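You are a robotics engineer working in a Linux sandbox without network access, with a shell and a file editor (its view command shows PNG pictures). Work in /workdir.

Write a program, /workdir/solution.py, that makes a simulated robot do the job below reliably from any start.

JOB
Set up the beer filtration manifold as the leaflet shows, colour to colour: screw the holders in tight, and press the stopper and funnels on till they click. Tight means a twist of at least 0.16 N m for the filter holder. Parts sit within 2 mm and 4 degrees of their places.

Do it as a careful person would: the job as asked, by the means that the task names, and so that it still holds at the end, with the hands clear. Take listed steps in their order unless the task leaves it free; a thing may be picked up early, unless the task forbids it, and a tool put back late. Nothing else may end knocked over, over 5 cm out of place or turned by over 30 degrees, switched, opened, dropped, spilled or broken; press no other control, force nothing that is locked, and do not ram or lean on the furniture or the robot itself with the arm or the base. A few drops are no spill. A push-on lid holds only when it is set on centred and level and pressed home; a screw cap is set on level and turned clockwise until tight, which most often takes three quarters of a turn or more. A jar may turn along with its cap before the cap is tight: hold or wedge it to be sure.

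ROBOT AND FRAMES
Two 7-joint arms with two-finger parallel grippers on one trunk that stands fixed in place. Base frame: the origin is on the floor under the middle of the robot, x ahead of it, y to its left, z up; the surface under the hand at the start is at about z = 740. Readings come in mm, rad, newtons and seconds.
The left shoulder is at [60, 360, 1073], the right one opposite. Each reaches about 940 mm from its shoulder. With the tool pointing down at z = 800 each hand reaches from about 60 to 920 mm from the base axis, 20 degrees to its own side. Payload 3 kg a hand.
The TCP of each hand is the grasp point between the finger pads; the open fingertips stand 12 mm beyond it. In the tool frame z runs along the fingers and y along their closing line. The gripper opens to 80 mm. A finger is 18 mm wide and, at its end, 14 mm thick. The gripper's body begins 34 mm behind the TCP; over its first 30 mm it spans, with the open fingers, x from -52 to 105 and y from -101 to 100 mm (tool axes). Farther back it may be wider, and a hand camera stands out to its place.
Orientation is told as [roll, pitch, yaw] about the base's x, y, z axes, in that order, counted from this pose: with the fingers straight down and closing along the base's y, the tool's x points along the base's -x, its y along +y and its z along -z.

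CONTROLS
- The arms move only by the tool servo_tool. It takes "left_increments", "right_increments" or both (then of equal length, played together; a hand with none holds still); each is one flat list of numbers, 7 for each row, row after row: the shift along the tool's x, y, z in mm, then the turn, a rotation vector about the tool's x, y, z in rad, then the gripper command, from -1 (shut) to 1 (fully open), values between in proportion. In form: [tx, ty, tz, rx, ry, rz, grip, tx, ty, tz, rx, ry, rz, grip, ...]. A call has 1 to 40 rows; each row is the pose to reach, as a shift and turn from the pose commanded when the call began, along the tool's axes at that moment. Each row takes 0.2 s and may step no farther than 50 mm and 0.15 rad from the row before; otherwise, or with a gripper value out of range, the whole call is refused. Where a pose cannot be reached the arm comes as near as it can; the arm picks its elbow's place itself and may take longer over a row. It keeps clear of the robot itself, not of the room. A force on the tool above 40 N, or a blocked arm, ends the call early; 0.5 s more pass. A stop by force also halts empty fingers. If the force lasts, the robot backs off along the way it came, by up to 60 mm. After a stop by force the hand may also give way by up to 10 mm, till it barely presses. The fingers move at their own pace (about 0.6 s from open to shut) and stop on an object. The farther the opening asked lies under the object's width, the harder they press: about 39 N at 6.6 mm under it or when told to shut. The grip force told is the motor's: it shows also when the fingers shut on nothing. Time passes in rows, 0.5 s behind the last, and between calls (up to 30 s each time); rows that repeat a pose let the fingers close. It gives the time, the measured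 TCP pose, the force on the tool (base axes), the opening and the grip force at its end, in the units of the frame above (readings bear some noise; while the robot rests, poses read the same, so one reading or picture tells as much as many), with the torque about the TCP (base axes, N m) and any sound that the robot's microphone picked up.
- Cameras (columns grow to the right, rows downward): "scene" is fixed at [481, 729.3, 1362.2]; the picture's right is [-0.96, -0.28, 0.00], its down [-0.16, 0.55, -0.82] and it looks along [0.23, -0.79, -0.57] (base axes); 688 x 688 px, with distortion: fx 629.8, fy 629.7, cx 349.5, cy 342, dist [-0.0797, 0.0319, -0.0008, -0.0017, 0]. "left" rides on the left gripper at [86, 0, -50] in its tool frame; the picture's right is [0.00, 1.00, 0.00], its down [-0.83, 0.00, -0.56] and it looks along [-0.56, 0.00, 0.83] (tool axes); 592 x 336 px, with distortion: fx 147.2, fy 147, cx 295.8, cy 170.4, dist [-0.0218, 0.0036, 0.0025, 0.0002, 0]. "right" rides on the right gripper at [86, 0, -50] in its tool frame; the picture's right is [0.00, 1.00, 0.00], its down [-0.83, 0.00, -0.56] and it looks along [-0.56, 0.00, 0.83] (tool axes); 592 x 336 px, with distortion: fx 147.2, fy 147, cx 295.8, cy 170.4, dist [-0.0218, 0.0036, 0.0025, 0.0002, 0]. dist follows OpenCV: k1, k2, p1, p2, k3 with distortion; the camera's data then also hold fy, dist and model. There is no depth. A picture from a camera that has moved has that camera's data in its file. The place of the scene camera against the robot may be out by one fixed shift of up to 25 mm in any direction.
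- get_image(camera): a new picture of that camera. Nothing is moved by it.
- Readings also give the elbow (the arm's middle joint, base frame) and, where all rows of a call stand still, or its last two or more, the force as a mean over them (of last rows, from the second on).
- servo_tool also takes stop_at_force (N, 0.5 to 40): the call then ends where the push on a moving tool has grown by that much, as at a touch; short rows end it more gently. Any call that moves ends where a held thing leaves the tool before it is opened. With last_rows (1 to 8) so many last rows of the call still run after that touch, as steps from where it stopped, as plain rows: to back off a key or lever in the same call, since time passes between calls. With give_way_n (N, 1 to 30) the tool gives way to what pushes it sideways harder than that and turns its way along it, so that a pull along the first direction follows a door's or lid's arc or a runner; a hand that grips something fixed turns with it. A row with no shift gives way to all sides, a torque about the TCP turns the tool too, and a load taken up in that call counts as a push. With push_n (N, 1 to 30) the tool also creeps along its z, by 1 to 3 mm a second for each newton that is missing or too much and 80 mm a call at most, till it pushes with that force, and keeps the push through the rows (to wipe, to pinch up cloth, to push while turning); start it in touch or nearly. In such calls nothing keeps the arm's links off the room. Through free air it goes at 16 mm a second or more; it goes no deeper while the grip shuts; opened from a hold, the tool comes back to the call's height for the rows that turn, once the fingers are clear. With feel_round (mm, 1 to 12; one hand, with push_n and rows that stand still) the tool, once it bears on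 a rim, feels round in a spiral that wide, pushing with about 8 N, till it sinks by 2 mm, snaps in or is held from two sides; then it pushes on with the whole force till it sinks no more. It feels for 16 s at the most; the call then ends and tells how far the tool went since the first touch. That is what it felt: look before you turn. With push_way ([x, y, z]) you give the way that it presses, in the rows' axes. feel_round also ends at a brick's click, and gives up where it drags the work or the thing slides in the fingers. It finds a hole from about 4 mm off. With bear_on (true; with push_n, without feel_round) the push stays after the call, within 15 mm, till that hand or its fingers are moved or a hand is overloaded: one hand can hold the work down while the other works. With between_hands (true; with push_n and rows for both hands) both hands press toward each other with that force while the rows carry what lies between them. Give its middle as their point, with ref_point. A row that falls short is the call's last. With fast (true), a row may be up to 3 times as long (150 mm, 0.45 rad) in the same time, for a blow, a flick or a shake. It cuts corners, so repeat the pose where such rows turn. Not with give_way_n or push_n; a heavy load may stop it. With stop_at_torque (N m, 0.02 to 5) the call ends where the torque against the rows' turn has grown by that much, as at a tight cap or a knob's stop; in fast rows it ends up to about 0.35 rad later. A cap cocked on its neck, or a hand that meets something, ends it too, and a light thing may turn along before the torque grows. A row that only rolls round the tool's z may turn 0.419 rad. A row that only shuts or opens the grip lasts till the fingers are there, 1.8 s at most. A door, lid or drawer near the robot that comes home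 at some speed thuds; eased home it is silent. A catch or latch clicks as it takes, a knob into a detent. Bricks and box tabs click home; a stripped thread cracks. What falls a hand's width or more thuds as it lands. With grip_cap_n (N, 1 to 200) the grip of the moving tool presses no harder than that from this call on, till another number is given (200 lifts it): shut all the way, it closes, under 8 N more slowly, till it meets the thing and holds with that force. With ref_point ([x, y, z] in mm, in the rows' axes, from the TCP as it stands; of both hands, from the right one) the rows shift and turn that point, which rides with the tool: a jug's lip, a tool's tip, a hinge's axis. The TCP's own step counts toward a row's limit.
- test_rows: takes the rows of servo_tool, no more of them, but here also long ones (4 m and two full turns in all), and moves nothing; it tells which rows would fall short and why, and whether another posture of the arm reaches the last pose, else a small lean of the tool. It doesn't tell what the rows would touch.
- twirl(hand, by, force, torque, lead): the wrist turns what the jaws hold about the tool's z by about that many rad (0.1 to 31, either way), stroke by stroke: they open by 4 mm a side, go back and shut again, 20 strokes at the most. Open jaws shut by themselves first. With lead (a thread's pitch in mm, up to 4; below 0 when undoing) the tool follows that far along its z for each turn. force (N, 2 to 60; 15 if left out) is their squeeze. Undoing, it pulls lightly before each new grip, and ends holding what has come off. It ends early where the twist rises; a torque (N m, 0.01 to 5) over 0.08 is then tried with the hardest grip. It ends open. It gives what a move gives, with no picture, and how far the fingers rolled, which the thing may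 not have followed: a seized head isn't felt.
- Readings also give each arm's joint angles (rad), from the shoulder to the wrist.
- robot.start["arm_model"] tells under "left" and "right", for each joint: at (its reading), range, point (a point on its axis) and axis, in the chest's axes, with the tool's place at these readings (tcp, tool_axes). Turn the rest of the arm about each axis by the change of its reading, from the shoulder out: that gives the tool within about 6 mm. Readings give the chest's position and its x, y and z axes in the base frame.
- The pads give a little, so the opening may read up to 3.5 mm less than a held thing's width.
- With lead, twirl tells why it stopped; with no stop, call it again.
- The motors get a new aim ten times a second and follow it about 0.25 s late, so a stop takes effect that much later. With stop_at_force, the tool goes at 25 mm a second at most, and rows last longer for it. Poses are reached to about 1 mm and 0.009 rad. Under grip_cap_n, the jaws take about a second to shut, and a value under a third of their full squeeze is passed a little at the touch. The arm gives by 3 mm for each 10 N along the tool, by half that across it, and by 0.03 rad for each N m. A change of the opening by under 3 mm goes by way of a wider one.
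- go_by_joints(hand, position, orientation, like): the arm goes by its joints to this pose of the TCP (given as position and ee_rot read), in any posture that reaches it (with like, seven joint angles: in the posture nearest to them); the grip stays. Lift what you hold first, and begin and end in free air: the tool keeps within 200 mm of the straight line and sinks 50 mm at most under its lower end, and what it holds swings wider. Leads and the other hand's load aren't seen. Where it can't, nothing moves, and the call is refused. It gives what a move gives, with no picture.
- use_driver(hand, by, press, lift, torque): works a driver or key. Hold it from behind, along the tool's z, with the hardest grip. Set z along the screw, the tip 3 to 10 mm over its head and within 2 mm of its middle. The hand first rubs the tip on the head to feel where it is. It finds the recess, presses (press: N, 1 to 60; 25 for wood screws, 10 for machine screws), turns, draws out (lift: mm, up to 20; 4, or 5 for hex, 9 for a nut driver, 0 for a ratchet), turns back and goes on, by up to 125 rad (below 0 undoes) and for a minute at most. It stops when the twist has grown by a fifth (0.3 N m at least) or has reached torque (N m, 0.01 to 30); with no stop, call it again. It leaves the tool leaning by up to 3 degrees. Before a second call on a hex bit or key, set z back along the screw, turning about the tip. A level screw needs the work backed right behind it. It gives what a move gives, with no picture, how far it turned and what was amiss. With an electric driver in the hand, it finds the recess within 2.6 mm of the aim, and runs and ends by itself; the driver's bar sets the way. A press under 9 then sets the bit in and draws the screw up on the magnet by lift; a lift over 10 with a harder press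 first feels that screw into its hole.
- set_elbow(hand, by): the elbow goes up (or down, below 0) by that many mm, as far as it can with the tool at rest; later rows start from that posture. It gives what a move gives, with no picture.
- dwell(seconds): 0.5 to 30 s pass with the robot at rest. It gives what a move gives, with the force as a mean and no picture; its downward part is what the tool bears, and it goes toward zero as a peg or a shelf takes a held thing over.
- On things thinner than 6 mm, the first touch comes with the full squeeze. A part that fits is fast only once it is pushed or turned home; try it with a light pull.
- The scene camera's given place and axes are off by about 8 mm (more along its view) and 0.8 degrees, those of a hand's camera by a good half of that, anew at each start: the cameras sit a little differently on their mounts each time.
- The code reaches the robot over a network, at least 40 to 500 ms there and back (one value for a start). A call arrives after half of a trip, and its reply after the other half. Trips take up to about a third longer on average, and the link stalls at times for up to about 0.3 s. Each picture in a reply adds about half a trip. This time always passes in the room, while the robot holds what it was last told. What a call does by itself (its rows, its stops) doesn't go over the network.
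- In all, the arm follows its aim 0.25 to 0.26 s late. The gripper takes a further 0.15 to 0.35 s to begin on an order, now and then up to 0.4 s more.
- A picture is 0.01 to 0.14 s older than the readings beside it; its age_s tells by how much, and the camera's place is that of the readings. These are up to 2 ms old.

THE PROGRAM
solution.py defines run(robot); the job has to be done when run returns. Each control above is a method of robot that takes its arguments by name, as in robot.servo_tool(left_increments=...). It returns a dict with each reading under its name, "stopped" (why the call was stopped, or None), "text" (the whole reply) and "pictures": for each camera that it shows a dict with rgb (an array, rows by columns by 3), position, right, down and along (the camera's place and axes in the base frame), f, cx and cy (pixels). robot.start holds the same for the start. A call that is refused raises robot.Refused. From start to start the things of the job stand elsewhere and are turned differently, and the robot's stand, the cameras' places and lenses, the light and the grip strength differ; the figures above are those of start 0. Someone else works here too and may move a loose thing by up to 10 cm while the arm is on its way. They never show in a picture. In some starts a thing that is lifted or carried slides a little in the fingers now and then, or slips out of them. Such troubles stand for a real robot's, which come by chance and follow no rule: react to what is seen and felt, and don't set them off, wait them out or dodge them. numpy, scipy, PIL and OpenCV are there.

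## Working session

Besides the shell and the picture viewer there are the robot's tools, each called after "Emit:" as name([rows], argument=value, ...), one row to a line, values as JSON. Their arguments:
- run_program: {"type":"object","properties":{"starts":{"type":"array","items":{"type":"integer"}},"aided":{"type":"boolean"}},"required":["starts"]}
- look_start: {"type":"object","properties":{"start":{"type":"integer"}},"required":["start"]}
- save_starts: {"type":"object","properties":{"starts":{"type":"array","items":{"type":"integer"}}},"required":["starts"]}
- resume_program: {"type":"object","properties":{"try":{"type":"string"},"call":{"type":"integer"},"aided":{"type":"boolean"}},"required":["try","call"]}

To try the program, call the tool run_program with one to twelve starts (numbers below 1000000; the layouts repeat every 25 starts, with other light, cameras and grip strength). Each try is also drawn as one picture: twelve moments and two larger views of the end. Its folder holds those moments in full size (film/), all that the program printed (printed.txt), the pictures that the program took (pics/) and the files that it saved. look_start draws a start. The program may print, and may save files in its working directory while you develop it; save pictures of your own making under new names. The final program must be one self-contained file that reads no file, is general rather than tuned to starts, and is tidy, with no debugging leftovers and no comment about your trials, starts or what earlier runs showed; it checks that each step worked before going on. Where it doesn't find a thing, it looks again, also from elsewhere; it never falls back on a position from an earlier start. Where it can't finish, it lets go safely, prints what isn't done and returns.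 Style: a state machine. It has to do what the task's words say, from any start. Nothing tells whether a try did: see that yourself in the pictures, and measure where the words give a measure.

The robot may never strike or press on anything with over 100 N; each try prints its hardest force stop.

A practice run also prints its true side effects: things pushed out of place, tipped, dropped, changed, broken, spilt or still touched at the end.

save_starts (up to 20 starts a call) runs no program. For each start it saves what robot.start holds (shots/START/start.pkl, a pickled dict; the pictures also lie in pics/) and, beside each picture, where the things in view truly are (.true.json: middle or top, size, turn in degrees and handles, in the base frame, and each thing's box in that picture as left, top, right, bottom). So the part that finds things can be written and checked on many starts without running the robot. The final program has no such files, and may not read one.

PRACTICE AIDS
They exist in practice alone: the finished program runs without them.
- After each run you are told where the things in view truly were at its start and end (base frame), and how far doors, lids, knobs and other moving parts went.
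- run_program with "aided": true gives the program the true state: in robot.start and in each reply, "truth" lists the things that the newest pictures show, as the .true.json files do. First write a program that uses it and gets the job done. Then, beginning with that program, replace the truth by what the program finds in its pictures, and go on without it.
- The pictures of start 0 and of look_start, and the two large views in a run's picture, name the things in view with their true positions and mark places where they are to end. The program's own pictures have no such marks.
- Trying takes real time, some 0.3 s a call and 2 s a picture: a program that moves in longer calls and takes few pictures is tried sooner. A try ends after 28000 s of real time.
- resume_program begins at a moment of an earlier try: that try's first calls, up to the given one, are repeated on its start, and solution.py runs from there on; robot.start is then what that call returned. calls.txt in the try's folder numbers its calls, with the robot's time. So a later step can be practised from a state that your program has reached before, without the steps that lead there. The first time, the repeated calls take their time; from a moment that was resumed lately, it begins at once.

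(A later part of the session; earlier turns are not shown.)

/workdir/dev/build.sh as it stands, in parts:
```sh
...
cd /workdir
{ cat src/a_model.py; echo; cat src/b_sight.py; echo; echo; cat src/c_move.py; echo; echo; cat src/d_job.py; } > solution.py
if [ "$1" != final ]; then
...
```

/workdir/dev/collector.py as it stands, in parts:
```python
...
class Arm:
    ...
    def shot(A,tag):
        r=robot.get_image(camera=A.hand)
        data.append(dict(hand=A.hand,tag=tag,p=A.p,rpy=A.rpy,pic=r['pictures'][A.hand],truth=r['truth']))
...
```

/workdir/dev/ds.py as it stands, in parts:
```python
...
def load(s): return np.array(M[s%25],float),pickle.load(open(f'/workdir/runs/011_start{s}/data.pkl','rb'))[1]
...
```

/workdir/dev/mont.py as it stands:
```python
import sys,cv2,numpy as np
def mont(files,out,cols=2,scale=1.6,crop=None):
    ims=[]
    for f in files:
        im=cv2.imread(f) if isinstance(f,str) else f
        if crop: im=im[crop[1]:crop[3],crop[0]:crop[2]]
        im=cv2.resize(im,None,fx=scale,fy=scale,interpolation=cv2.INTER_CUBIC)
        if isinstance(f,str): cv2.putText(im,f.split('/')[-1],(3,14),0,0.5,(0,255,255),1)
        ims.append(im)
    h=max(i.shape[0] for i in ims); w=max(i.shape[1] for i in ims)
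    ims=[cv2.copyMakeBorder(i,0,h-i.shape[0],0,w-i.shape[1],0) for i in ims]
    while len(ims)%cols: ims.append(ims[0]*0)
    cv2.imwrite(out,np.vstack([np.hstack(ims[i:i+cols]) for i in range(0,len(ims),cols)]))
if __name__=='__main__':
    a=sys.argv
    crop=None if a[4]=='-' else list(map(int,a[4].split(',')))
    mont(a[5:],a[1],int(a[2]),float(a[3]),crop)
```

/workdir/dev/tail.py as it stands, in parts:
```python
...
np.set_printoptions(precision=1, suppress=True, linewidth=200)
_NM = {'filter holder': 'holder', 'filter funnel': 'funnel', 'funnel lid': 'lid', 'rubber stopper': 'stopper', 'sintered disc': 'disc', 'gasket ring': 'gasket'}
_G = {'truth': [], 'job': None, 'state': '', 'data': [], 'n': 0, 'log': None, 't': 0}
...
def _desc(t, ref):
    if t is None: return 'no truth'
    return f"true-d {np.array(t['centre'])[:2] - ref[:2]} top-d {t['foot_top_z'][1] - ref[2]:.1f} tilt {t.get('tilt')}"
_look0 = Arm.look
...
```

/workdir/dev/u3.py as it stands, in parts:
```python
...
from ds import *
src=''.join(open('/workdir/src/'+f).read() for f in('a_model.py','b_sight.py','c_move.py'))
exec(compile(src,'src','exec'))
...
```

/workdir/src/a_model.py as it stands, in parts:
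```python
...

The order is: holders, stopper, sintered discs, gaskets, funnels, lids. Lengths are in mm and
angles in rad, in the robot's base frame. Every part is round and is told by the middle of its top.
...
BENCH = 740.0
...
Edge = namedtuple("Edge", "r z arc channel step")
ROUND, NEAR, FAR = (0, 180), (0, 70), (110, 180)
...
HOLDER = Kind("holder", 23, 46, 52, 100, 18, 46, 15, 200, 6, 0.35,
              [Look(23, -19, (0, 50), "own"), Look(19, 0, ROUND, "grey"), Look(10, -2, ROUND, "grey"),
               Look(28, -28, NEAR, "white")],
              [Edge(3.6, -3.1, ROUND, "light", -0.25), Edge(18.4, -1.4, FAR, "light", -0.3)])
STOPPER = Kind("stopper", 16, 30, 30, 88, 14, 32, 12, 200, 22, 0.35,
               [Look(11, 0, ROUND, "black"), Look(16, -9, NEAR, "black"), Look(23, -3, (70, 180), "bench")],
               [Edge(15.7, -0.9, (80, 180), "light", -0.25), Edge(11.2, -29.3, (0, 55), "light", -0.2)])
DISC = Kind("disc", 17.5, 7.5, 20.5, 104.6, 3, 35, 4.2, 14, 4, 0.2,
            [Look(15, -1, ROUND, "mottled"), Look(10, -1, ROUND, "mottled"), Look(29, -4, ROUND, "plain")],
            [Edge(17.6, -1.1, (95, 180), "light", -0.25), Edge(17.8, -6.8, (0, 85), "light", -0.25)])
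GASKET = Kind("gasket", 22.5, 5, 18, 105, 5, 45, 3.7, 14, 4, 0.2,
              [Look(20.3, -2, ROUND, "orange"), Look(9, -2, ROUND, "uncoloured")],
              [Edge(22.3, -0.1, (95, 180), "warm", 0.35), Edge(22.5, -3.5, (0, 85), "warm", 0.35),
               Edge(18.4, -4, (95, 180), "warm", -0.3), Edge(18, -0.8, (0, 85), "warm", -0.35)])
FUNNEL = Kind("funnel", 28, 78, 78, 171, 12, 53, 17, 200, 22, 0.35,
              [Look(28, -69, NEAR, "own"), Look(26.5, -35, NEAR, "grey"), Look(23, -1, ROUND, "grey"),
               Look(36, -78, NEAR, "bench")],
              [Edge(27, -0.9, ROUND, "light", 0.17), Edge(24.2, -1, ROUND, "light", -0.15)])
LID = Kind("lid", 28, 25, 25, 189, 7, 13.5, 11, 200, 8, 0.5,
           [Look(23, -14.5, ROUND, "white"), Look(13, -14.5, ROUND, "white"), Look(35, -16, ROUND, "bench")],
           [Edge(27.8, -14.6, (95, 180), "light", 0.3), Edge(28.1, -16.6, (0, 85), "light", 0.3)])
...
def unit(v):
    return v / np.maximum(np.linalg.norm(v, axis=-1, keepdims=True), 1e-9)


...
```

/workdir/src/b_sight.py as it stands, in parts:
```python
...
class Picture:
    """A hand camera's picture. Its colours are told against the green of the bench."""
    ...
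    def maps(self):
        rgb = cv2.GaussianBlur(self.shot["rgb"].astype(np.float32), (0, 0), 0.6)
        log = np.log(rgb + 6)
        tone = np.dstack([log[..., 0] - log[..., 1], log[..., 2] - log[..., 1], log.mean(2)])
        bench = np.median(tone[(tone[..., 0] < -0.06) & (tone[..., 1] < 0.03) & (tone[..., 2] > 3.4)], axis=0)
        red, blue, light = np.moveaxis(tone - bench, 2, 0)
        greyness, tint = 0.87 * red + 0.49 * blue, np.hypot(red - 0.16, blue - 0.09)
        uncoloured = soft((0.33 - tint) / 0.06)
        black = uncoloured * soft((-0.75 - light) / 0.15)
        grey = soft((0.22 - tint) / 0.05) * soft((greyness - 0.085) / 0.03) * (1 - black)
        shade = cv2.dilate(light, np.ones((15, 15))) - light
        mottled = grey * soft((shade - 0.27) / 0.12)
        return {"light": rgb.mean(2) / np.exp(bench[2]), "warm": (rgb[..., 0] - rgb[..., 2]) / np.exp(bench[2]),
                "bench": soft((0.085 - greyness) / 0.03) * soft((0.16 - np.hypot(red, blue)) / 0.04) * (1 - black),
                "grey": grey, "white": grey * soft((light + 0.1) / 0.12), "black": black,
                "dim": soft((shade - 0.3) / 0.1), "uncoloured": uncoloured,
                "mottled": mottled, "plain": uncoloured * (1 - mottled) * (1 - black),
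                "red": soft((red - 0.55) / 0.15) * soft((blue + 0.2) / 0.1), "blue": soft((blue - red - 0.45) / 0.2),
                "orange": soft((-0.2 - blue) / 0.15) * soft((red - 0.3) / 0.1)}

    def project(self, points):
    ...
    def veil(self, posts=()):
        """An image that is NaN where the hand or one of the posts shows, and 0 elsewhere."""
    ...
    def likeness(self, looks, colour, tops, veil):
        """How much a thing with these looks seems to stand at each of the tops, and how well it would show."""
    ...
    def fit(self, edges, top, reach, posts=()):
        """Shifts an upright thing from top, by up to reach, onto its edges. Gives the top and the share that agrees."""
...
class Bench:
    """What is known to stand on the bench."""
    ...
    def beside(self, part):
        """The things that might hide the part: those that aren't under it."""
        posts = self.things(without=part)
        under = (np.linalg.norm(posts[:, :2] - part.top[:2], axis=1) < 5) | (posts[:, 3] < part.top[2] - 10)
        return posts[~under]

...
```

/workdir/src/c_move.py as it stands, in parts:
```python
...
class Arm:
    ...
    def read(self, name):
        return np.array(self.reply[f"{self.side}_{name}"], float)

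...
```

```bash
cd /workdir && grep -E 'measure .*False' runs/013_start*/log.txt | grep -v -E 'moved \[0. 0. 0.\] seen \[[0-9.]*, [0-9.]*, 0.0\]' | cut -c10-170 | head -50
```

```text
start1/log.txt:   measure disc False moved [0. 0. 0.] seen [0.28, 0.83, 1.0] true-d [ 0.  -4.9] top-d -0.5 tilt 0
start1/log.txt:   measure disc False moved [0. 0. 0.] seen [0.24, 0.7, 1.0] true-d [-8.  -0.9] top-d -0.5 tilt 0
start1/log.txt:   measure disc False moved [0. 0. 0.] seen [0.25, 0.7, 1.0] true-d [-8.  -0.9] top-d -0.5 tilt 0
start1/log.txt:   measure disc False moved [0. 0. 0.] seen [0.2, 0.66, 1.0] true-d [-8.  -0.9] top-d -0.5 tilt 0
start1/log.txt:   measure disc False moved [0. 0. 0.] seen [0.37, 0.54, 1.0] true-d [-8.  -0.9] top-d -0.5 tilt 0
start1/log.txt:   measure disc False moved [0. 0. 0.] seen [0.23, 0.7, 1.0] true-d [-8.  -0.9] top-d -0.5 tilt 0
start1/log.txt:   measure disc False moved [0. 0. 0.] seen [0.25, 0.58, 1.0] true-d [-0.6  0.1] top-d 0.4 tilt 0
start2/log.txt:   measure disc False moved [0. 0. 0.] seen [0.28, 0.58, 1.0] true-d [ 0.4 -0.1] top-d 0.4 tilt 0
start2/log.txt:   measure disc False moved [0. 0. 0.] seen [0.28, 0.37, 1.0] true-d [-0.3 -0.1] top-d 0.4 tilt 0
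start3/log.txt:   measure disc False moved [0. 0. 0.] seen [0.29, 0.57, 1.0] true-d [-0.1  0.1] top-d 0.4 tilt 0
start3/log.txt:   measure disc False moved [0. 0. 0.] seen [0.3, 0.64, 1.0] true-d [0.1 0.1] top-d 0.4 tilt 0
start4/log.txt:   measure disc False moved [0. 0. 0.] seen [0.32, 0.6, 1.0] true-d [-0.1 -0. ] top-d 0.4 tilt 0
start4/log.txt:   measure disc False moved [0. 0. 0.] seen [0.19, 0.64, 1.0] true-d [-1. -5.] top-d -0.5 tilt 0
start4/log.txt:   measure disc False moved [0. 0. 0.] seen [0.32, 0.48, 1.0] true-d [-0.1 -0. ] top-d 0.4 tilt 0
start5/log.txt:   measure stopper False moved [0. 0. 0.] seen [0.37, 0.01, 1.0] true-d [-2.  2.] top-d 0.0 tilt 0
start5/log.txt:   measure disc False moved [0. 0. 0.] seen [0.37, 0.49, 1.0] true-d [ 3. -2.] top-d -0.5 tilt 0
start5/log.txt:   measure disc False moved [0. 0. 0.] seen [0.36, 0.46, 1.0] true-d [-9. -2.] top-d -0.5 tilt 0
start5/log.txt:   measure disc False moved [0. 0. 0.] seen [0.25, 0.41, 1.0] true-d [-0.1 -0. ] top-d 0.4 tilt 0
start5/log.txt:   measure disc False moved [0. 0. 0.] seen [0.32, 0.52, 1.0] true-d [ 2. -7.] top-d -0.5 tilt 0
start5/log.txt:   measure disc False moved [0. 0. 0.] seen [0.33, 0.45, 1.0] true-d [-6. -3.] top-d -0.5 tilt 0
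start5/log.txt:   measure disc False moved [0. 0. 0.] seen [0.36, 0.43, 1.0] true-d [-6. -3.] top-d -0.5 tilt 0
start5/log.txt:   measure disc False moved [0. 0. 0.] seen [0.36, 0.47, 1.0] true-d [-10.  -3.] top-d -0.5 tilt 0
start5/log.txt:   measure disc False moved [0. 0. 0.] seen [0.38, 0.45, 1.0] true-d [-10.  -3.] top-d -0.5 tilt 0
start5/log.txt:   measure disc False moved [0. 0. 0.] seen [0.34, 0.44, 1.0] true-d [-10.  -3.] top-d -0.5 tilt 0
start5/log.txt:   measure disc False moved [0. 0. 0.] seen [0.34, 0.44, 1.0] true-d [-10.  -3.] top-d -0.5 tilt 0
start5/log.txt:   measure disc False moved [0. 0. 0.] seen [0.36, 0.43, 1.0] true-d [-10.  -3.] top-d -0.5 tilt 0
start5/log.txt:   measure disc False moved [0. 0. 0.] seen [0.34, 0.42, 1.0] true-d [-10.  -3.] top-d -0.5 tilt 0
start6/log.txt:   measure disc False moved [0. 0. 0.] seen [0.37, 0.49, 1.0] true-d [-0.1 -0.1] top-d 0.4 tilt 0
start7/log.txt:   measure disc False moved [0. 0. 0.] seen [0.29, 0.73, 1.0] true-d [1.1 0.2] top-d 0.4 tilt 0
start7/log.txt:   measure disc False moved [0. 0. 0.] seen [0.17, 0.57, 1.0] true-d [0.  0.2] top-d 0.4 tilt 0
start9/log.txt:   measure stopper False moved [0. 0. 0.] seen [0.38, 0.12, 1.0] true-d [-0.1 -0.1] top-d 0.0 tilt 0
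start9/log.txt:   measure disc False moved [0. 0. 0.] seen [0.28, 0.59, 1.0] true-d [ 0.2 -0.1] top-d 0.4 tilt 0
```

```bash
cd /workdir && grep -A14 -m1 '^\[carry\] t256' runs/013_start9/log.txt | cut -c1-220; echo; grep -B4 -A8 -m1 '^\[carry\] t537' runs/013_start9/log.txt | cut -c1-220; echo; grep -B12 -A14 '6.3\]' runs/013_start4/log.txt | cut -c1-200
cat > dev/rd.py <<'EOF'
import pickle,glob,sys,numpy as np,cv2
src=''.join(open('/workdir/src/'+f).read() for f in('a_model.py','b_sight.py','c_move.py'))
exec(compile(src,'src','exec'))
from mont import mont
np.set_printoptions(precision=2,suppress=True,linewidth=200)
NM={'filter holder':'holder','filter funnel':'funnel','funnel lid':'lid','rubber stopper':'stopper','sintered disc':'disc','gasket ring':'gasket'}
KINDS={k.name:k for k in(HOLDER,STOPPER,DISC,GASKET,FUNNEL,LID)}
class Mt: pass
def loadrun(run):
    D=pickle.load(open(f'/workdir/runs/{run}/data.pkl','rb'))
    last={}
    for e in D: last[e['side']]=e
    for i,e in enumerate(D):
        m=Mt(); m.shift,m.turn=last[e['side']]['shift'],last[e['side']]['turn']
        e['P']=Picture(e['shot'],m,e['tcp'],e['tool'],e['width']); e['run']=run; e['i']=i
    return D
def tops(e,name):
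    return [np.r_[t['centre'][:2],t['foot_top_z'][1]] for t in e['truth'] if NM.get(t['name'])==name]
def crop(e,top,half=40,size=240,label=None):
    P=e['P']; c=P.project(top[None])[0]; r=half*P.shot['f']/np.linalg.norm(P.origin-top)*1.1
    A=np.array([[size/2/r,0,size/2-c[0]*size/2/r],[0,size/2/r,size/2-c[1]*size/2/r]])
    im=cv2.warpAffine(P.shot['rgb'][...,::-1].copy(),A,(size,size),flags=cv2.INTER_CUBIC)
    cv2.putText(im,label or f"{e['run'][9:]}/{e['i']} {e['state']}",(3,12),0,0.42,(0,255,255),1)
    return im,A
EOF
cd dev && cat > v1.py <<'EOF'
from rd import *
ims=[]
for s in (1,2,4,5,6,9):
    D=loadrun(f'013_start{s}')
    for st in('aim','pick','carry','check'):
        es=[e for e in D if e['state']==st and e['kind']=='disc']
        e=es[0]; ref=e['goal'] if st=='check' else e['tcp']
        t=min(tops(e,'disc'),key=lambda t:np.linalg.norm(t-ref))
        ims.append(crop(e,t,35,220)[0])
ims=[ims[4*j+i] for i in range(4) for j in range(6)]
mont(ims,'a.png',6,1)
EOF
python v1.py
```

```text
[carry] t256 #124 red holder red left
      #125 t259 servo l n12  p[594.2 160.6 878.2] r[0.0, 0.003, 0.126] F[-0.3 -0.4  1.4] w0.0 stopped in row 10 (left hand): the held thing left the tool; the commanded pose is now the measured one 
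   !! Trouble the left arm was stopped: stopped in row 10 (left hand): the held thing left the tool; the commanded pose is now the measured one
[recover] t259 #125 red holder red left
      #128 picture 26
      #129 t263 servo l n3  p[594.3 160.8 877.4] r[0.002, 0.005, 0.126] F[-1.4 -0.5  0.1] w14.1  
[choose] t263 #129 red holder red left
   plan red holder left c3.1 pick [595.  160.5 789. ] y0.12 t0 place y-0.48
[search] t263 #129 red holder red left
      #130 t265 servo l n3  p[594.3 160.8 877.4] r[0.002, 0.005, 0.126] F[ 0.6 -0.3  0.4] w80.1  
      #131 t268 servo l n11  p[629.  132.  909.8] r[-0.002, 0.0, -0.7] F[ 0.1 -0.1  0.2] w80.1  
      #133 picture 27
      #134 t270 servo l n3  p[629.  132.1 909.7] r[-0.002, 0.0, -0.7] F[0.7 0.  0.4] w80.1  
      #135 t274 servo l n15  p[630.2 189.5 909.7] r[-0.002, -0.005, 0.698] F[-1.   0.2 -0.2] w80.1  
      #137 picture 28

      #277 t534 servo r n1  p[ 622.4 -307.5  768.4] r[0.002, -0.009, 0.099] F[-0.4  0.2  0.9] w48.6  
      #278 t536 servo r n3 {'grip_cap_n': 14} p[ 622.6 -307.4  768.4] r[0.002, -0.009, 0.099] F[0.6 0.1 0.3] w33.8  
      #280 picture 49
   held disc: slid(tool) [ 0.5  0.4 -0.5] tilt 0
[carry] t537 #280 disc red right
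      #281 t539 servo r n11  p[ 623.4 -306.4  834. ] r[0.005, -0.007, 0.101] F[0.1 0.1 0.9] w17.7 stopped in row 8 (right hand): the held thing left the tool; the commanded pose is now the measured one 
   !! Trouble the right arm was stopped: stopped in row 8 (right hand): the held thing left the tool; the commanded pose is now the measured one
[recover] t539 #281 disc red right
      #284 picture 50
      #285 t543 servo r n3  p[ 623.1 -307.5  833.2] r[0.005, -0.005, 0.1] F[ 0.7 -0.5  0.1] w14.0  
      #286 t545 servo r n6  p[ 624.  -307.7  843.5] r[0.005, -0.005, 0.1] F[ 0.8  1.1 -0.4] w14.0  
[choose] t545 #286 disc red right
   plan disc right c0.8 pick [ 622.4 -307.5  768.3] y0.09 t0 place y0.23

      #169 t379 servo r n1  p[444.3 -61.1 799.5] r[0.002, -0.002, 0.499] F[-0.5 -0.1  0.1] w46.3  
      #170 t380 servo r n1  p[444.3 -61.1 799.6] r[0.002, -0.002, 0.499] F[0.  0.6 0.2] w46.3  
      #171 t384 servo r n15 {'stop_at_force': 5} p[445.9 -61.7 771.3] r[0.003, -0.002, 0.499] F[-0.8  0.9  0.2] w46.3  
      #172 t385 servo r n1  p[443.5 -60.9 771.5] r[0.002, -0.002, 0.499] F[-0.8  0.4 -0.4] w46.3  
      #173 t386 servo r n1  p[443.1 -62.2 771.5] r[-0.007, 0.007, 0.499] F[ 0.3 -0.3  0.3] w46.3  
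      #174 t386 servo r n1  p[444.1 -61.5 771.8] r[0.004, -0.002, 0.499] F[-0.4  0.4 -0.1] w46.3  
      #175 t388 servo r n3 {'grip_cap_n': 200} p[444.  -61.7 771.7] r[0.004, -0.002, 0.499] F[-0.1 -0.1  0. ] w31.0  
      #177 picture 30
   held stopper: slid(tool) [ 0.1 -0.3 -0. ] tilt 0
[carry] t389 #177 stopper black right
      #178 t392 servo r n11  p[443.9 -61.4 863.6] r[0.002, -0.002, 0.499] F[ 0.1  0.5 -0.1] w31.0  
      #179 t395 servo r n10  p[608.9  91.7 865.6] r[0.001, 0.004, 0.37] F[-0.3  0.1  0. ] w31.0  
      #180 t396 servo r n1  p[610.5  89.3 856.3] r[-0.005, -0.009, 0.361] F[-0.1 -0.8  0. ] w31.0  
      #181 t397 servo r n1 {'stop_at_force': 6} p[610.3  89.1 855.9] r[-0.005, -0.007, 0.361] F[ 0.1 -0.1 -0.1] w31.0  
      #183 picture 31
   held stopper: slid(tool) [0.2 0.1 0.2] tilt 1
[insert] t398 #183 stopper black right
      #184 t399 servo r n1  p[611.   89.7 855.5] r[0.001, 0.003, 0.37] F[-0.2  0.1 -0.1] w31.0  
      #185 t400 servo r n1  p[610.9  89.7 855.4] r[0.001, 0.003, 0.37] F[-0.7  1.5  0.6] w31.0  
      #186 t401 servo r n1  p[609.7  90.1 855.5] r[0.004, -0.007, 0.361] F[0.7 0.6 0.1] w31.0  
      #187 t402 servo r n3 {'stop_at_force': 4} p[610.2  89.7 845.9] r[0.003, -0.006, 0.361] F[ 0.  -0.2 -0.8] w31.0  
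      #188 t410 servo r n36 {'stop_at_force': 22} p[610.1  90.  829.8] r[0.004, -0.009, 0.361] F[-1.4 -1.  12.1] w31.0  ['heard: snap']
[release] t410 #188 stopper black right
      #189 t412 servo r n3  p[610.1  90.  829.7] r[0.004, -0.007, 0.361] F[-0.3  0.  -0.6] w45.9  
      #190 t415 servo r n8  p[609.5  90.2 848.8] r[-0.002, -0.003, 0.361] F[0.6 0.  0.2] w45.9  
      #191 t415 servo r n1  p[610.9  90.5 856.4] r[-0.002, -0.003, 0.361] F[ 1.5  0.  -0.3] w45.9  
[check] t415 #191 stopper black right
--
      #235 t480 servo r n1 {'stop_at_force': 6} p[ 758.1 -186.6  845. ] r[0.004, 0.004, 0.092] F[ 0.4  0.6 -0.6] w79.5  
      #237 picture 38
   measure disc False moved [0. 0. 0.] seen [0.19, 0.64, 1.0] true-d [-1. -5.] top-d -0.5 tilt 0
   !! Trouble the disc isn't where it was
[recover] t482 #237 disc red right
      #239 picture 39
      #240 t485 servo r n3  p[ 758.1 -186.6  845.1] r[0.004, 0.004, 0.092] F[-0.3  0.1  0.4] w79.5  
[choose] t485 #240 disc red right
   plan disc right c1.9 pick [ 716.  -190.   768.3] y0.09 t0 place y0.25
[search] t485 #240 disc red right
      #241 t486 servo r n3  p[ 758.1 -186.6  845.1] r[0.004, 0.004, 0.092] F[-0.6 -0.1 -0.7] w79.5  
      #242 t489 servo r n11  p[ 793.3 -215.7  910.7] r[0.002, 0.0, -0.695] F[ 0.6 -0.4 -0.2] w79.5  
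      #243 t490 servo r n1 {'stop_at_force': 6} p[ 794.  -216.2  909.6] r[0.002, 0.0, -0.693] F[ 0.3 -0.5  0.1] w79.5  
      #245 picture 40
      #246 t492 servo r n3  p[ 794.  -216.2  909.8] r[0.002, 0.0, -0.693] F[-0.3  1.2 -0.4] w79.5  
      #247 t496 servo r n15  p[ 792.8 -156.7  908.7] r[-0.007, 0.003, 0.7] F[ 0.4 -0.1 -0.2] w79.5  
      #249 picture 41
   middle [610.09, 90.03] 0.02 [('disc', array([ 724. , -198. ,  760.5])), ('gasket', array([ 656., -286.,  758.])), ('gasket', array([ 644., -206.,  758.])), ('blue funnel', array([672., 126., 818.])
[choose] t497 #249 disc red right
   plan disc right c1.8 pick [ 724.  -198.   768.3] y0.08 t0 place y0.25
[aim] t497 #249 disc red right
      #250 t499 servo r n3  p[ 792.7 -156.8  908.8] r[-0.007, 0.003, 0.7] F[ 0.4  0.2 -0.6] w79.5  
      #251 t501 servo r n9  p[ 766.6 -193.5  846.4] r[0.002, 0.0, 0.074] F[0.3 0.3 0.3] w79.5  
      #252 t502 servo r n1 {'stop_at_force': 6} p[ 766.  -194.9  844. ] r[0.002, 0.0, 0.075] F[-0.1  0.9  0.8] w79.5  
      #254 picture 42
   measure disc True moved [-8.3  2.6  0. ] seen [0.42, 0.6, 1.0] true-d [-0.7  0.4] top-d -0.5 tilt 0
   plan disc right c1.9 pick [ 715.7 -195.4  768.3] y0.09 t0 place y0.25
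[pick] t503 #254 disc red right
      #255 t506 servo r n3  p[ 766.  -194.9  844.3] r[0.002, 0.0, 0.075] F[ 0.5 -0.7 -0.3] w49.8  
--
   measure disc True moved [ 0.1 -0.2  0. ] seen [0.46, 0.66, 1.0] true-d [-0.8  0.6] top-d -0.5 tilt 0
      #260 t513 servo r n1  p[ 716.  -195.5  789.7] r[0.0, 0.0, 0.093] F[-0.3  0.1 -0.5] w49.8  
      #261 t516 servo r n11 {'stop_at_force': 5} p[ 714.4 -195.1  769. ] r[0.0, -0.002, 0.091] F[ 0.1 -0.4 -0.7] w49.8  
      #262 t517 servo r n1  p[ 714.9 -196.2  768.9] r[0.0, 0.0, 0.091] F[ 0.9 -0.6  0.3] w49.8  
      #263 t518 servo r n1  p[ 714.2 -194.9  769.1] r[-0.003, 0.007, 0.082] F[-0.3  0.  -0.5] w49.8  
      #264 t519 servo r n1  p[ 716.3 -195.8  769.1] r[0.002, 0.0, 0.082] F[-0.3  0.   0. ] w49.8  
      #265 t520 servo r n1  p[ 715.9 -195.3  768.9] r[0.0, 0.0, 0.091] F[-0.1  0.1  0. ] w49.8  
      #266 t522 servo r n3 {'grip_cap_n': 14} p[ 715.9 -195.5  768.8] r[0.002, 0.0, 0.091] F[ 0.5 -0.2 -0.6] w33.8  
      #268 picture 44
   held disc: slid(tool) [ 0.8 -0.5 -0.5] tilt 0
[carry] t523 #268 disc red right
      #269 t526 servo r n11  p[ 716.9 -194.6  865. ] r[0.002, 0.0, 0.091] F[-1.1 -0.3 -0.1] w33.8  
      #270 t528 servo r n10  p[610.   -5.4 866.3] r[-0.002, -0.007, 0.246] F[-0.5 -0.9  0. ] w33.8  
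      #272 picture 45
   held disc: slid(tool) [ 0.1 -0.3  0.1] tilt 0
[insert] t530 #272 disc red right
      #273 t531 servo r n1  p[610.5  -5.8 866.9] r[0.003, 0.005, 0.256] F[-0.1  0.  -1. ] w33.8  
      #274 t532 servo r n1  p[610.5  -5.5 866.9] r[-0.005, 0.002, 0.257] F[ 0.3  1.1 -0.4] w33.8  
      #275 t532 servo r n1  p[609.8  -4.7 866.8] r[0.007, -0.003, 0.257] F[0.  0.  0.2] w33.8  
      #276 t534 servo r n3 {'stop_at_force': 4} p[610.9  -4.4 858.8] r[0.007, -0.003, 0.257] F[ 0.1  0.3 -1.5] w33.8  
      #277 t535 servo r n1  p[609.8  -5.  858.6] r[-0.005, 0.004, 0.248] F[ 0.1  0.1 -0.8] w33.8  
      #278 t538 servo r n13 {'stop_at_force': 4} p[610.4  -5.3 852.7] r[-0.003, 0.002, 0.248] F[-0.1  0.1  0.7] w33.8 stopped in row 13 (right hand): the force on the tool changed by as much as was as
[release] t538 #278 disc red right
      #279 t540 servo r n3  p[610.4  -5.3 852.7] r[-0.003, 0.002, 0.248] F[ 0.4 -0.9 -0.4] w48.7  
      #280 t542 servo r n7  p[608.6  -5.3 871.4] r[-0.003, 0.002, 0.248] F[ 0.2  1.1 -0.1] w48.7  
[check] t542 #280 disc red right
      #281 t543 servo r n3  p[608.6  -5.4 871.5] r[-0.003, 0.002, 0.248] F[0.8 0.9 0.1] w79.8  
      #282 t545 servo r n6  p[651.2   6.8 894.1] r[-0.002, -0.004, 0.249] F[ 0.3 -0.7  0.1] w79.8  
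      #284 picture 46
   measure disc False moved [0. 0. 0.] seen [0.32, 0.48, 1.0] true-d [-0.1 -0. ] top-d 0.4 tilt 0
[choose] t546 #284 disc red right
   plan gasket right c8.7 pick [ 656.  -286.   766.3] y0.12 t0 place y0.46
[aim] t546 #284 gasket blue right
      #285 t548 servo r n3  p[651.3   6.7 894.3] r[-0.002, -0.004, 0.249] F[0.4 0.2 0.4] w79.8  
      #286 t552 servo r n12  p[ 698.3 -280.1  844.8] r[0.0, 0.002, 0.131] F[-0.3  0.6  0.4] w79.8  
      #288 picture 47
   measure gasket True moved [ 1.7 -2.3  0. ] seen [0.92, 1.0, 1.0] true-d [0.3 0.3] top-d 0.0 tilt 0
   plan gasket right c8.7 pick [ 657.7 -288.3  766.3] y0.12 t0 place y0.46
[pick] t553 #288 gasket blue right
      #289 t556 servo r n3  p[ 698.3 -279.9  844.8] r[-0.002, 0.002, 0.131] F[ 0.2 -0.5  0.3] w58.7  
      #290 t558 servo r n6  p[ 657.5 -289.6  846.2] r[0.007, 0.002, 0.114] F[ 0.2 -0.1 -0.1] w58.7  
      #291 t561 servo r n12 {'stop_at_force': 6} p[ 656.9 -290.1  786.7] r[0.007, 0.002, 0.114] F[ 0.1 -0.5 -0.3] w58.7  
      #293 picture 48
   measure gasket True moved [ 0.3 -0.2  0. ] seen [0.75, 1.0, 1.0] true-d [-0.   0.4] top-d 0.0 tilt 0
      #294 t563 servo r n1  p[ 657.8 -288.3  787.1] r[-0.002, -0.001, 0.122] F[-0.2  0.5 -0.6] w58.7  
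      #295 t566 servo r n11 {'stop_at_force': 5} p[ 657.8 -287.5  766. ] r[-0.002, -0.001, 0.122] F[ 0.7 -0.1  0.2] w58.7  
      #296 t567 servo r n1  p[ 658.  -287.6  766.3] r[-0.002, -0.001, 0.122] F[ 1.  -0.9  1.1] w58.7  
      #297 t568 servo r n1  p[ 657.3 -288.1  766.5] r[-0.002, -0.001, 0.122] F[0.6 0.4 0.3] w58.7  
      #298 t570 servo r n3 {'grip_cap_n': 14} p[ 657.3 -288.   766.4] r[-0.002, -0.002, 0.112] F[0.6 0.4 0.4] w44.5  
      #300 picture 49
   held gasket: slid(tool) [-0.2  0.  -1. ] tilt 1
[carry] t571 #300 gasket blue right
      #301 t574 servo r n11  p[ 658.7 -290.8  866. ] r[0.007, 0.0, 0.114] F[ 0.3  0.2 -0.5] w44.5  
      #302 t575 servo r n1  p[ 656.7 -287.8  864.6] r[-0.002, -0.003, 0.113] F[ 0.4 -0.4 -0.1] w44.5  
      #303 t579 servo r n16  p[608.1 185.2 870.1] r[0.0, 0.0, 0.461] F[ 0.3 -0.1  0. ] w44.5  
      #305 picture 50
   held gasket: slid(tool) [ 0.6 -0.  -1.2] tilt 1
[insert] t580 #305 gasket blue right
      #306 t581 servo r n1  p[610.3 185.1 869.8] r[0.0, 0.0, 0.461] F[-0.4 -0.2  0.2] w44.5  
      #307 t582 servo r n1  p[608.8 185.2 870.8] r[0.0, 0.0, 0.461] F[-1.1  0.2  0.2] w44.5  
      #308 t583 servo r n1  p[610.2 185.1 869.5] r[0.0, 0.0, 0.461] F[-0.7 -0.2  0.9] w44.5  
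--
      #312 t587 servo r n1  p[609.9 184.8 860.4] r[0.0, 0.0, 0.461] F[-0.2  0.1  0.2] w44.5  
      #313 t590 servo r n15 {'stop_at_force': 4} p[608.4 183.9 853.5] r[0.0, 0.0, 0.461] F[-0.2  0.3  0.2] w44.5 stopped in row 13 (right hand): the force on the tool changed by as much as was asked; 
[release] t590 #313 gasket blue right
      #314 t592 servo r n3  p[608.5 183.9 853.5] r[0.0, 0.0, 0.461] F[-0.9  0.5 -0.1] w58.3  
      #315 t594 servo r n7  p[608.4 184.1 872.7] r[0.0, 0.0, 0.461] F[ 0.3 -0.1  0. ] w58.3  
[check] t594 #315 gasket blue right
      #316 t595 servo r n3  p[608.4 184.1 872.6] r[0.0, 0.0, 0.461] F[-0.6 -0.2 -0.4] w79.7  
      #317 t598 servo r n11  p[649.2 172.2 895.5] r[-0.001, 0.0, -0.339] F[ 0.5 -0.6 -0.1] w79.7  
      #318 t599 servo r n1 {'stop_at_force': 6} p[649.3 171.8 893.9] r[-0.001, 0.0, -0.339] F[-0.3 -1.  -0.5] w79.7  
      #321 picture 51
   measure gasket True moved [-0.9 -0.7  0. ] seen [0.73, 1.0, 1.0] true-d [-0.1 -0.4] top-d 0.0 tilt 0
[choose] t601 #321 gasket blue right
   plan gasket right c6.8 pick [ 646.1 -204.6  766.3] y0.10 t0 place y0.25
[aim] t601 #321 gasket red right
      #322 t603 servo r n3  p[649.4 171.9 894.1] r[-0.001, 0.0, -0.339] F[-0.4  0.2 -0.4] w79.7  
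      #323 t606 servo r n14  p[ 686.2 -202.   844.7] r[0.001, 0.002, 0.096] F[-0.2  0.2  0.6] w79.7  
      #325 picture 52
   measure gasket True moved [ 0.1 -0.4  0. ] seen [0.93, 1.0, 1.0] true-d [-0.2 -0. ] top-d 0.0 tilt 0
   plan gasket right c6.8 pick [ 646.2 -205.   766.3] y0.10 t0 place y0.25
[pick] t608 #325 gasket red right
      #326 t610 servo r n3  p[ 686.2 -202.   844.7] r[0.001, 0.002, 0.096] F[ 0.1 -0.6  0.1] w58.5  
      #327 t612 servo r n6  p[ 647.5 -203.1  846.5] r[0.002, 0.0, 0.105] F[ 0.3  0.2 -0.2] w58.5  
      #328 t615 servo r n12 {'stop_at_force': 6} p[ 646.1 -203.7  785.8] r[0.002, 0.002, 0.105] F[-0.4  0.  -0.8] w58.5  
      #331 picture 53
   measure gasket True moved [-0.1 -0.4  0. ] seen [0.73, 1.0, 1.0] true-d [-0.1  0.4] top-d 0.0 tilt 0
      #332 t619 servo r n1  p[ 646.8 -204.9  786.2] r[-0.005, -0.003, 0.096] F[0.  1.  0.7] w58.5  
      #333 t620 servo r n1  p[ 646.8 -204.5  787.5] r[0.002, 0.002, 0.096] F[-0.8  0.3  0.5] w58.5  
      #334 t620 servo r n1  p[ 646.4 -204.7  787.5] r[0.002, 0.0, 0.096] F[-0.1 -0.6  0.3] w58.5  
      #335 t623 servo r n11 {'stop_at_force': 5} p[ 646.5 -204.9  766. ] r[0.002, 0.0, 0.096] F[ 0.8 -0.3  0.2] w58.5  
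      #336 t625 servo r n3 {'grip_cap_n': 14} p[ 646.4 -204.8  766.1] r[0.002, 0.0, 0.096] F[-0.2 -0.8  0.6] w44.6  
      #338 picture 54
   held gasket: slid(tool) [ 0.1 -0.2 -1. ] tilt 1
[carry] t626 #338 gasket red right
--
      #478 t842 servo r n1  p[ 522.  -104.4  794.1] r[-0.004, 0.005, 0.192] F[-0.3  1.3  0.2] w27.2  
      #479 t843 servo r n1  p[ 521.5 -103.4  794.5] r[0.0, -0.004, 0.184] F[-0.7  0.1 -1. ] w27.2  
      #480 t847 servo r n15 {'stop_at_force': 5} p[ 522.1 -104.4  765.7] r[0.0, -0.004, 0.184] F[ 0.6 -0.5 -0.1] w27.2  
      #481 t848 servo r n1  p[ 521.4 -103.6  765.7] r[0.0, -0.004, 0.184] F[-0.8 -1.   0.7] w27.2  
      #482 t850 servo r n3 {'grip_cap_n': 200} p[ 521.5 -103.5  766.1] r[0.002, 0.004, 0.183] F[ 0.  -0.3  2.4] w13.0  
      #484 picture 74
   held lid: slid(tool) [-0.3  0.4 -1. ] tilt 1
[carry] t851 #484 lid red right
      #485 t855 servo r n16  p[ 520.5 -102.2  943.3] r[0.003, 0.004, 0.183] F[-0.2 -0.1  0.1] w12.6  
      #486 t857 servo r n8  p[608.8  -4.8 949.3] r[-0.003, -0.005, 0.257] F[ 0.   0.2 -0.2] w12.6  
      #487 t858 servo r n1 {'stop_at_force': 6} p[608.7  -4.9 949.4] r[-0.003, -0.005, 0.257] F[-0.4  0.   0.4] w12.6  
      #489 picture 75
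   held lid: slid(tool) [ 0.  -0.2  6.3] tilt 0
[insert] t859 #489 lid red right
      #490 t860 servo r n1  p[610.1  -5.1 950.5] r[0.004, 0.007, 0.256] F[0.  0.  0.2] w12.6  
      #491 t862 servo r n4 {'stop_at_force': 4} p[610.7  -5.  938.9] r[0.004, 0.007, 0.256] F[ 0.1 -1.1 -0.2] w12.6  
      #492 t863 servo r n1  p[610.5  -5.1 939.2] r[-0.004, -0.004, 0.248] F[-0.5 -0.4 -0.1] w12.6  
      #493 t864 servo r n1  p[610.8  -4.8 940.3] r[-0.003, -0.004, 0.256] F[-0.4  0.2  0.1] w12.6  
      #494 t864 servo r n1  p[609.9  -5.4 940.2] r[0.003, 0.007, 0.257] F[-0.2 -1.2 -0.7] w12.6  
      #495 t868 servo r n21 {'stop_at_force': 8} p[610.   -5.9 936.8] r[0.002, 0.004, 0.256] F[-0.3 -0.5  0.2] w12.6 stopped in row 13 (right hand): the force on the tool changed by as much as was ask
[release] t868 #495 lid red right
      #496 t869 servo r n3  p[610.   -5.9 936.8] r[0.002, 0.004, 0.256] F[ 0.4 -0.1  0. ] w27.5  
      #497 t872 servo r n8  p[609.8  -6.2 963.5] r[0.002, 0.004, 0.256] F[0.1 0.2 0.7] w27.5  
[check] t872 #497 lid red right
      #498 t874 servo r n3  p[609.8  -6.2 963.4] r[0.002, 0.004, 0.256] F[ 1.2  0.7 -0.3] w80.3  
      #499 t876 servo r n6  p[649.6   4.8 978.8] r[0.002, 0.003, 0.248] F[-1.3 -1.   0. ] w80.3  
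      #501 picture 76
```

View /workdir/dev/a.png

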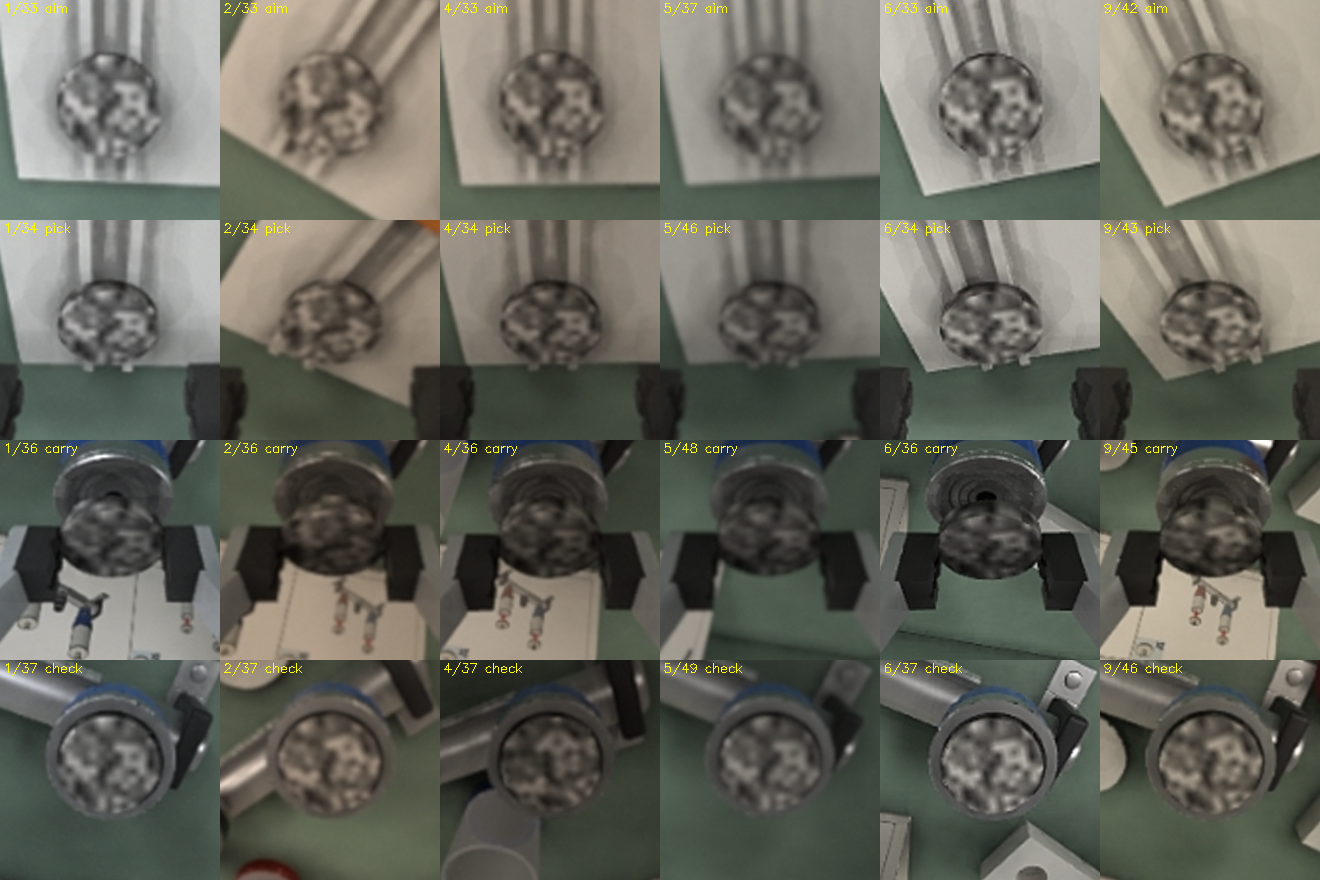

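```bash
cd /workdir/dev && cat > v2.py <<'EOF'
from rd import *
import os
def samples(runs,states):
    out=[]
    for run in runs:
        D=loadrun(run)
        for e in D:
            if e['state'] in states and e['kind'] and e['grip'] is None:
                k=KINDS[e['kind']]
                mine=[t for n,c,t,p in e['tops'] if n==k.name and t is not None]
                T=tops(e,k.name)
                if not T: continue
                ref=e['goal'] if e['state']=='check' else e['tcp']
                t=min(T,key=lambda t:np.linalg.norm((t-ref)[:2]))
                if e['state']=='check': t[2]=BENCH+k.home
                else: t[2]=BENCH+k.rest
                B=Bench(); B.middle,B.bearing=e['middle'],e['bearing']
                for p,(n,c,tp,port) in zip(B.parts,e['tops']): p.top,p.port=tp,port
                c=[p for p in B.parts if p.kind is k and p.top is not None]
                p=min(c,key=lambda p:np.linalg.norm(p.top-t)); p.top=t
                out.append((e,k,t,B.beside(p),p.colour))
    return out
RUNS=sorted(r.split('/')[-2] for r in glob.glob('/workdir/runs/01[3-9]*/data.pkl'))
if __name__=='__main__':
    S=samples(RUNS,('aim','pick','check')); rng=np.random.default_rng(0)
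    for name in KINDS:
      for st in('aim','pick','check'):
        R=[]
        for e,k,t,posts,col in S:
            if k.name!=name or e['state']!=st: continue
            P=e['P']; top,sh=P.fit(k.edges,t+np.r_[rng.uniform(-1,1,2)*(8 if st=='aim' else 1.5),0],14 if st=='aim' else 4,posts)
            u=unit((t-P.origin)[:2]); d=(top-t)[:2]
            R.append((d@u,d[0]*u[1]-d[1]*u[0],sh,P.likeness(k.looks,col,top[None],P.veil(posts))[0][0]))
        R=np.array(R); ok=np.hypot(R[:,0],R[:,1])<2.5
        print(f'{name:8s}{st:6s} n{len(R)} bad{(~ok).sum()} radial {R[ok,0].mean():.2f}±{R[ok,0].std():.2f} side {R[ok,1].mean():.2f}±{R[ok,1].std():.2f} share {np.percentile(R[ok,2],[0,10,50])} like {np.percentile(R[ok,3],[0,10,50])}')
EOF
python v2.py
```

```text
holder  aim    n17 bad0 radial 0.11±0.43 side 0.12±0.36 share [0.75 0.76 0.79] like [0.01 0.01 0.04]
holder  pick   n17 bad0 radial 0.69±0.44 side 0.14±0.37 share [0.77 0.78 0.83] like [1. 1. 1.]
holder  check  n16 bad0 radial 0.31±0.16 side 0.13±0.23 share [0.78 0.78 0.84] like [0.06 0.06 0.18]
stopper aim    n9 bad0 radial -0.45±0.75 side -0.02±0.34 share [0.35 0.4  0.58] like [0.03 0.17 0.69]
stopper pick   n8 bad0 radial 0.52±0.21 side -0.01±0.37 share [0.83 0.86 0.9 ] like [1. 1. 1.]
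stopper check  n8 bad0 radial -0.26±0.77 side -0.00±0.28 share [0.4  0.47 0.56] like [0.1  0.34 0.85]
disc    aim    n34 bad6 radial 0.25±0.54 side 0.23±0.45 share [0.22 0.34 0.41] like [0.42 0.43 0.56]
disc    pick   n16 bad0 radial 0.71±0.43 side 0.16±0.41 share [0.45 0.47 0.52] like [0.55 0.64 0.7 ]
disc    check  n15 bad2 radial -0.67±0.37 side -0.78±1.00 share [0.24 0.27 0.31] like [0.41 0.42 0.56]
gasket  aim    n14 bad0 radial 0.17±0.21 side 0.12±0.36 share [0.91 0.92 0.93] like [1. 1. 1.]
gasket  pick   n14 bad0 radial 0.31±0.29 side 0.17±0.40 share [0.67 0.71 0.76] like [1. 1. 1.]
gasket  check  n14 bad0 radial 0.28±0.33 side -0.11±0.33 share [0.71 0.72 0.74] like [1. 1. 1.]
funnel  aim    n14 bad0 radial 0.15±0.28 side -0.05±0.57 share [0.51 0.59 0.73] like [0.07 0.15 0.33]
funnel  pick   n14 bad0 radial 0.38±0.46 side 0.04±0.70 share [0.46 0.52 0.66] like [0.41 0.54 0.96]
funnel  check  n14 bad0 radial 0.19±0.17 side 0.09±0.30 share [0.64 0.68 0.72] like [0.12 0.14 0.21]
lid     aim    n14 bad0 radial 0.19±0.34 side 0.08±0.38 share [0.94 0.94 0.95] like [0.79 0.94 1.  ]
lid     pick   n14 bad0 radial 0.12±0.57 side 0.14±0.43 share [0.62 0.67 0.83] like [0.9  0.95 1.  ]
lid     check  n14 bad0 radial 0.53±0.39 side -0.08±0.27 share [0.6  0.68 0.85] like [0.69 0.71 0.91]
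```

```bash
cd /workdir/dev && grep -c '^\[search' ../runs/013*/log.txt | tr '\n' ' '; cat > v3.py <<'EOF'
from v2 import *
S=[s for s in samples(RUNS,('aim','pick','check')) if s[1] is DISC]
for e,*_ in S:
    m=e['P'].maps; L=np.log(m['light']+0.05)
    for k in (5,7,9,11): m[f'o{k}']=cv2.morphologyEx(L,cv2.MORPH_OPEN,cv2.getStructuringElement(cv2.MORPH_ELLIPSE,(k,k)))
    m['log']=L
def test(edges,tag):
  for st in('aim','pick','check'):
    R=[];F=[]; rng=np.random.default_rng(0)
    for e,k,t,posts,col in S:
        if e['state']!=st: continue
        P=e['P']; top,sh=P.fit(edges,t+np.r_[rng.uniform(-1,1,2)*(8 if st=='aim' else 1.5),0],14 if st=='aim' else 4,posts)
        u=unit((t-P.origin)[:2]); d=(top-t)[:2]
        R.append((d@u,d[0]*u[1]-d[1]*u[0],sh))
        if st=='aim': F.append(P.fit(edges,t+np.r_[0,42*rng.choice([-1,1]),0],14,posts)[1])
    R=np.array(R); ok=np.hypot(R[:,0],R[:,1])<2.5
    print(f'{tag:10s}{st:6s} n{len(R)} bad{(~ok).sum()} radial {R[ok,0].mean():.2f}±{R[ok,0].std():.2f} side {R[ok,1].mean():.2f}±{R[ok,1].std():.2f} share {np.percentile(R[ok,2],[0,10,50])}',np.percentile(F,[50,100]) if F else '')
for ch in('log','o5','o7','o9','o11'):
  for step in(-0.2,):
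    test([Edge(17.6, -1.1, (95, 180), ch, step), Edge(17.8, -6.8, (0, 85), ch, step)],f'{ch} {step}')
EOF
python v3.py
```

```text
../runs/013_start1/log.txt:6 ../runs/013_start2/log.txt:0 ../runs/013_start3/log.txt:0 ../runs/013_start4/log.txt:1 ../runs/013_start5/log.txt:11 ../runs/013_start6/log.txt:0 ../runs/013_start7/log.txt:0 ../runs/013_start9/log.txt:2 log -0.2  aim    n34 bad4 radial 0.37±0.36 side 0.22±0.33 share [0.32 0.35 0.4 ] [0.1  0.17]
log -0.2  pick   n16 bad0 radial 0.76±0.45 side 0.18±0.42 share [0.48 0.48 0.53] 
log -0.2  check  n15 bad3 radial -0.72±0.43 side -0.87±1.08 share [0.21 0.27 0.32] 
o5 -0.2   aim    n34 bad0 radial 0.39±0.34 side 0.19±0.32 share [0.34 0.35 0.39] [0.09 0.14]
o5 -0.2   pick   n16 bad0 radial 0.75±0.46 side 0.19±0.43 share [0.45 0.45 0.5 ] 
o5 -0.2   check  n15 bad0 radial -0.40±0.47 side -0.45±0.79 share [0.24 0.28 0.34] 
o7 -0.2   aim    n34 bad0 radial 0.45±0.35 side 0.18±0.31 share [0.34 0.35 0.38] [0.08 0.12]
o7 -0.2   pick   n16 bad0 radial 0.77±0.51 side 0.18±0.42 share [0.44 0.45 0.47] 
o7 -0.2   check  n15 bad0 radial -0.30±0.46 side -0.25±0.73 share [0.23 0.28 0.32] 
o9 -0.2   aim    n34 bad0 radial 0.48±0.35 side 0.12±0.38 share [0.27 0.36 0.39] [0.09 0.14]
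o9 -0.2   pick   n16 bad0 radial 0.79±0.53 side 0.21±0.42 share [0.42 0.43 0.46] 
o9 -0.2   check  n15 bad0 radial -0.25±0.44 side -0.16±0.64 share [0.22 0.28 0.31] 
o11 -0.2  aim    n34 bad0 radial 0.53±0.40 side 0.10±0.34 share [0.21 0.35 0.39] [0.09 0.11]
o11 -0.2  pick   n16 bad0 radial 0.77±0.54 side 0.22±0.42 share [0.43 0.43 0.45] 
o11 -0.2  check  n15 bad0 radial -0.22±0.45 side -0.20±0.64 share [0.21 0.27 0.3 ] 
```

```bash
cd /workdir/dev && python - <<'EOF'
p='../src/b_sight.py'; s=open(p).read()
s=s.replace('''        return {"light": rgb.mean(2)''','''        solid = cv2.morphologyEx(light, cv2.MORPH_OPEN, cv2.getStructuringElement(cv2.MORPH_ELLIPSE, (5, 5)))
        return {"solid": solid, "light": rgb.mean(2)''')
open(p,'w').write(s)
p='../src/a_model.py'; s=open(p).read()
s=s.replace('[Edge(17.6, -1.1, (95, 180), "light", -0.25), Edge(17.8, -6.8, (0, 85), "light", -0.25)]','[Edge(17.6, -0.7, (95, 180), "solid", -0.2), Edge(17.8, -6.0, (0, 85), "solid", -0.2)]')
s=s.replace('[Edge(15.7, -0.9, (80, 180), "light", -0.25), Edge(11.2, -29.3, (0, 55), "light", -0.2)]','[Edge(15.7, -0.6, (55, 180), "light", -0.25)]')
s=s.replace('[Edge(3.6, -3.1, ROUND, "light", -0.25), Edge(18.4, -1.4, FAR, "light", -0.3)]','[Edge(3.6, -2.7, ROUND, "light", -0.25), Edge(18.4, -1.0, FAR, "light", -0.3)]')
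open(p,'w').write(s)
EOF
python v2.py | grep -E 'holder|stopper|disc'; cat > v4.py <<'EOF'
from rd import *
ims=[]
for s in (4,5):
  D=loadrun(f'013_start{s}' if s==4 else '013_start2')
  for st in('pick','carry'):
    for k in KINDS:
        e=[e for e in D if e['state']==st and e['kind']==k and e['grip'] is not None][-1]
        ims.append(crop(e,e['tcp']+e['tool']@np.array([0,0,12]),45,220)[0])
mont(ims,'a.png',6,1)
EOF
python v4.py
```

```text
holder  aim    n17 bad0 radial -0.06±0.43 side 0.12±0.35 share [0.74 0.74 0.77] like [0.01 0.01 0.04]
holder  pick   n17 bad0 radial 0.27±0.43 side 0.14±0.36 share [0.78 0.79 0.83] like [1. 1. 1.]
holder  check  n16 bad0 radial 0.14±0.16 side 0.13±0.23 share [0.78 0.79 0.84] like [0.05 0.06 0.18]
stopper aim    n9 bad0 radial -0.20±0.18 side -0.02±0.33 share [0.82 0.85 0.88] like [0.5  0.57 0.75]
stopper pick   n8 bad0 radial 0.01±0.24 side -0.01±0.38 share [0.76 0.79 0.81] like [1. 1. 1.]
stopper check  n8 bad0 radial -0.12±0.23 side 0.03±0.21 share [0.63 0.66 0.8 ] like [0.4  0.53 0.77]
disc    aim    n34 bad0 radial 0.24±0.36 side 0.20±0.32 share [0.33 0.35 0.39] like [0.43 0.45 0.58]
disc    pick   n16 bad0 radial 0.16±0.43 side 0.20±0.43 share [0.45 0.45 0.5 ] like [0.54 0.63 0.7 ]
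disc    check  n15 bad0 radial -0.71±0.62 side -0.42±0.77 share [0.17 0.24 0.34] like [0.36 0.41 0.54]
```

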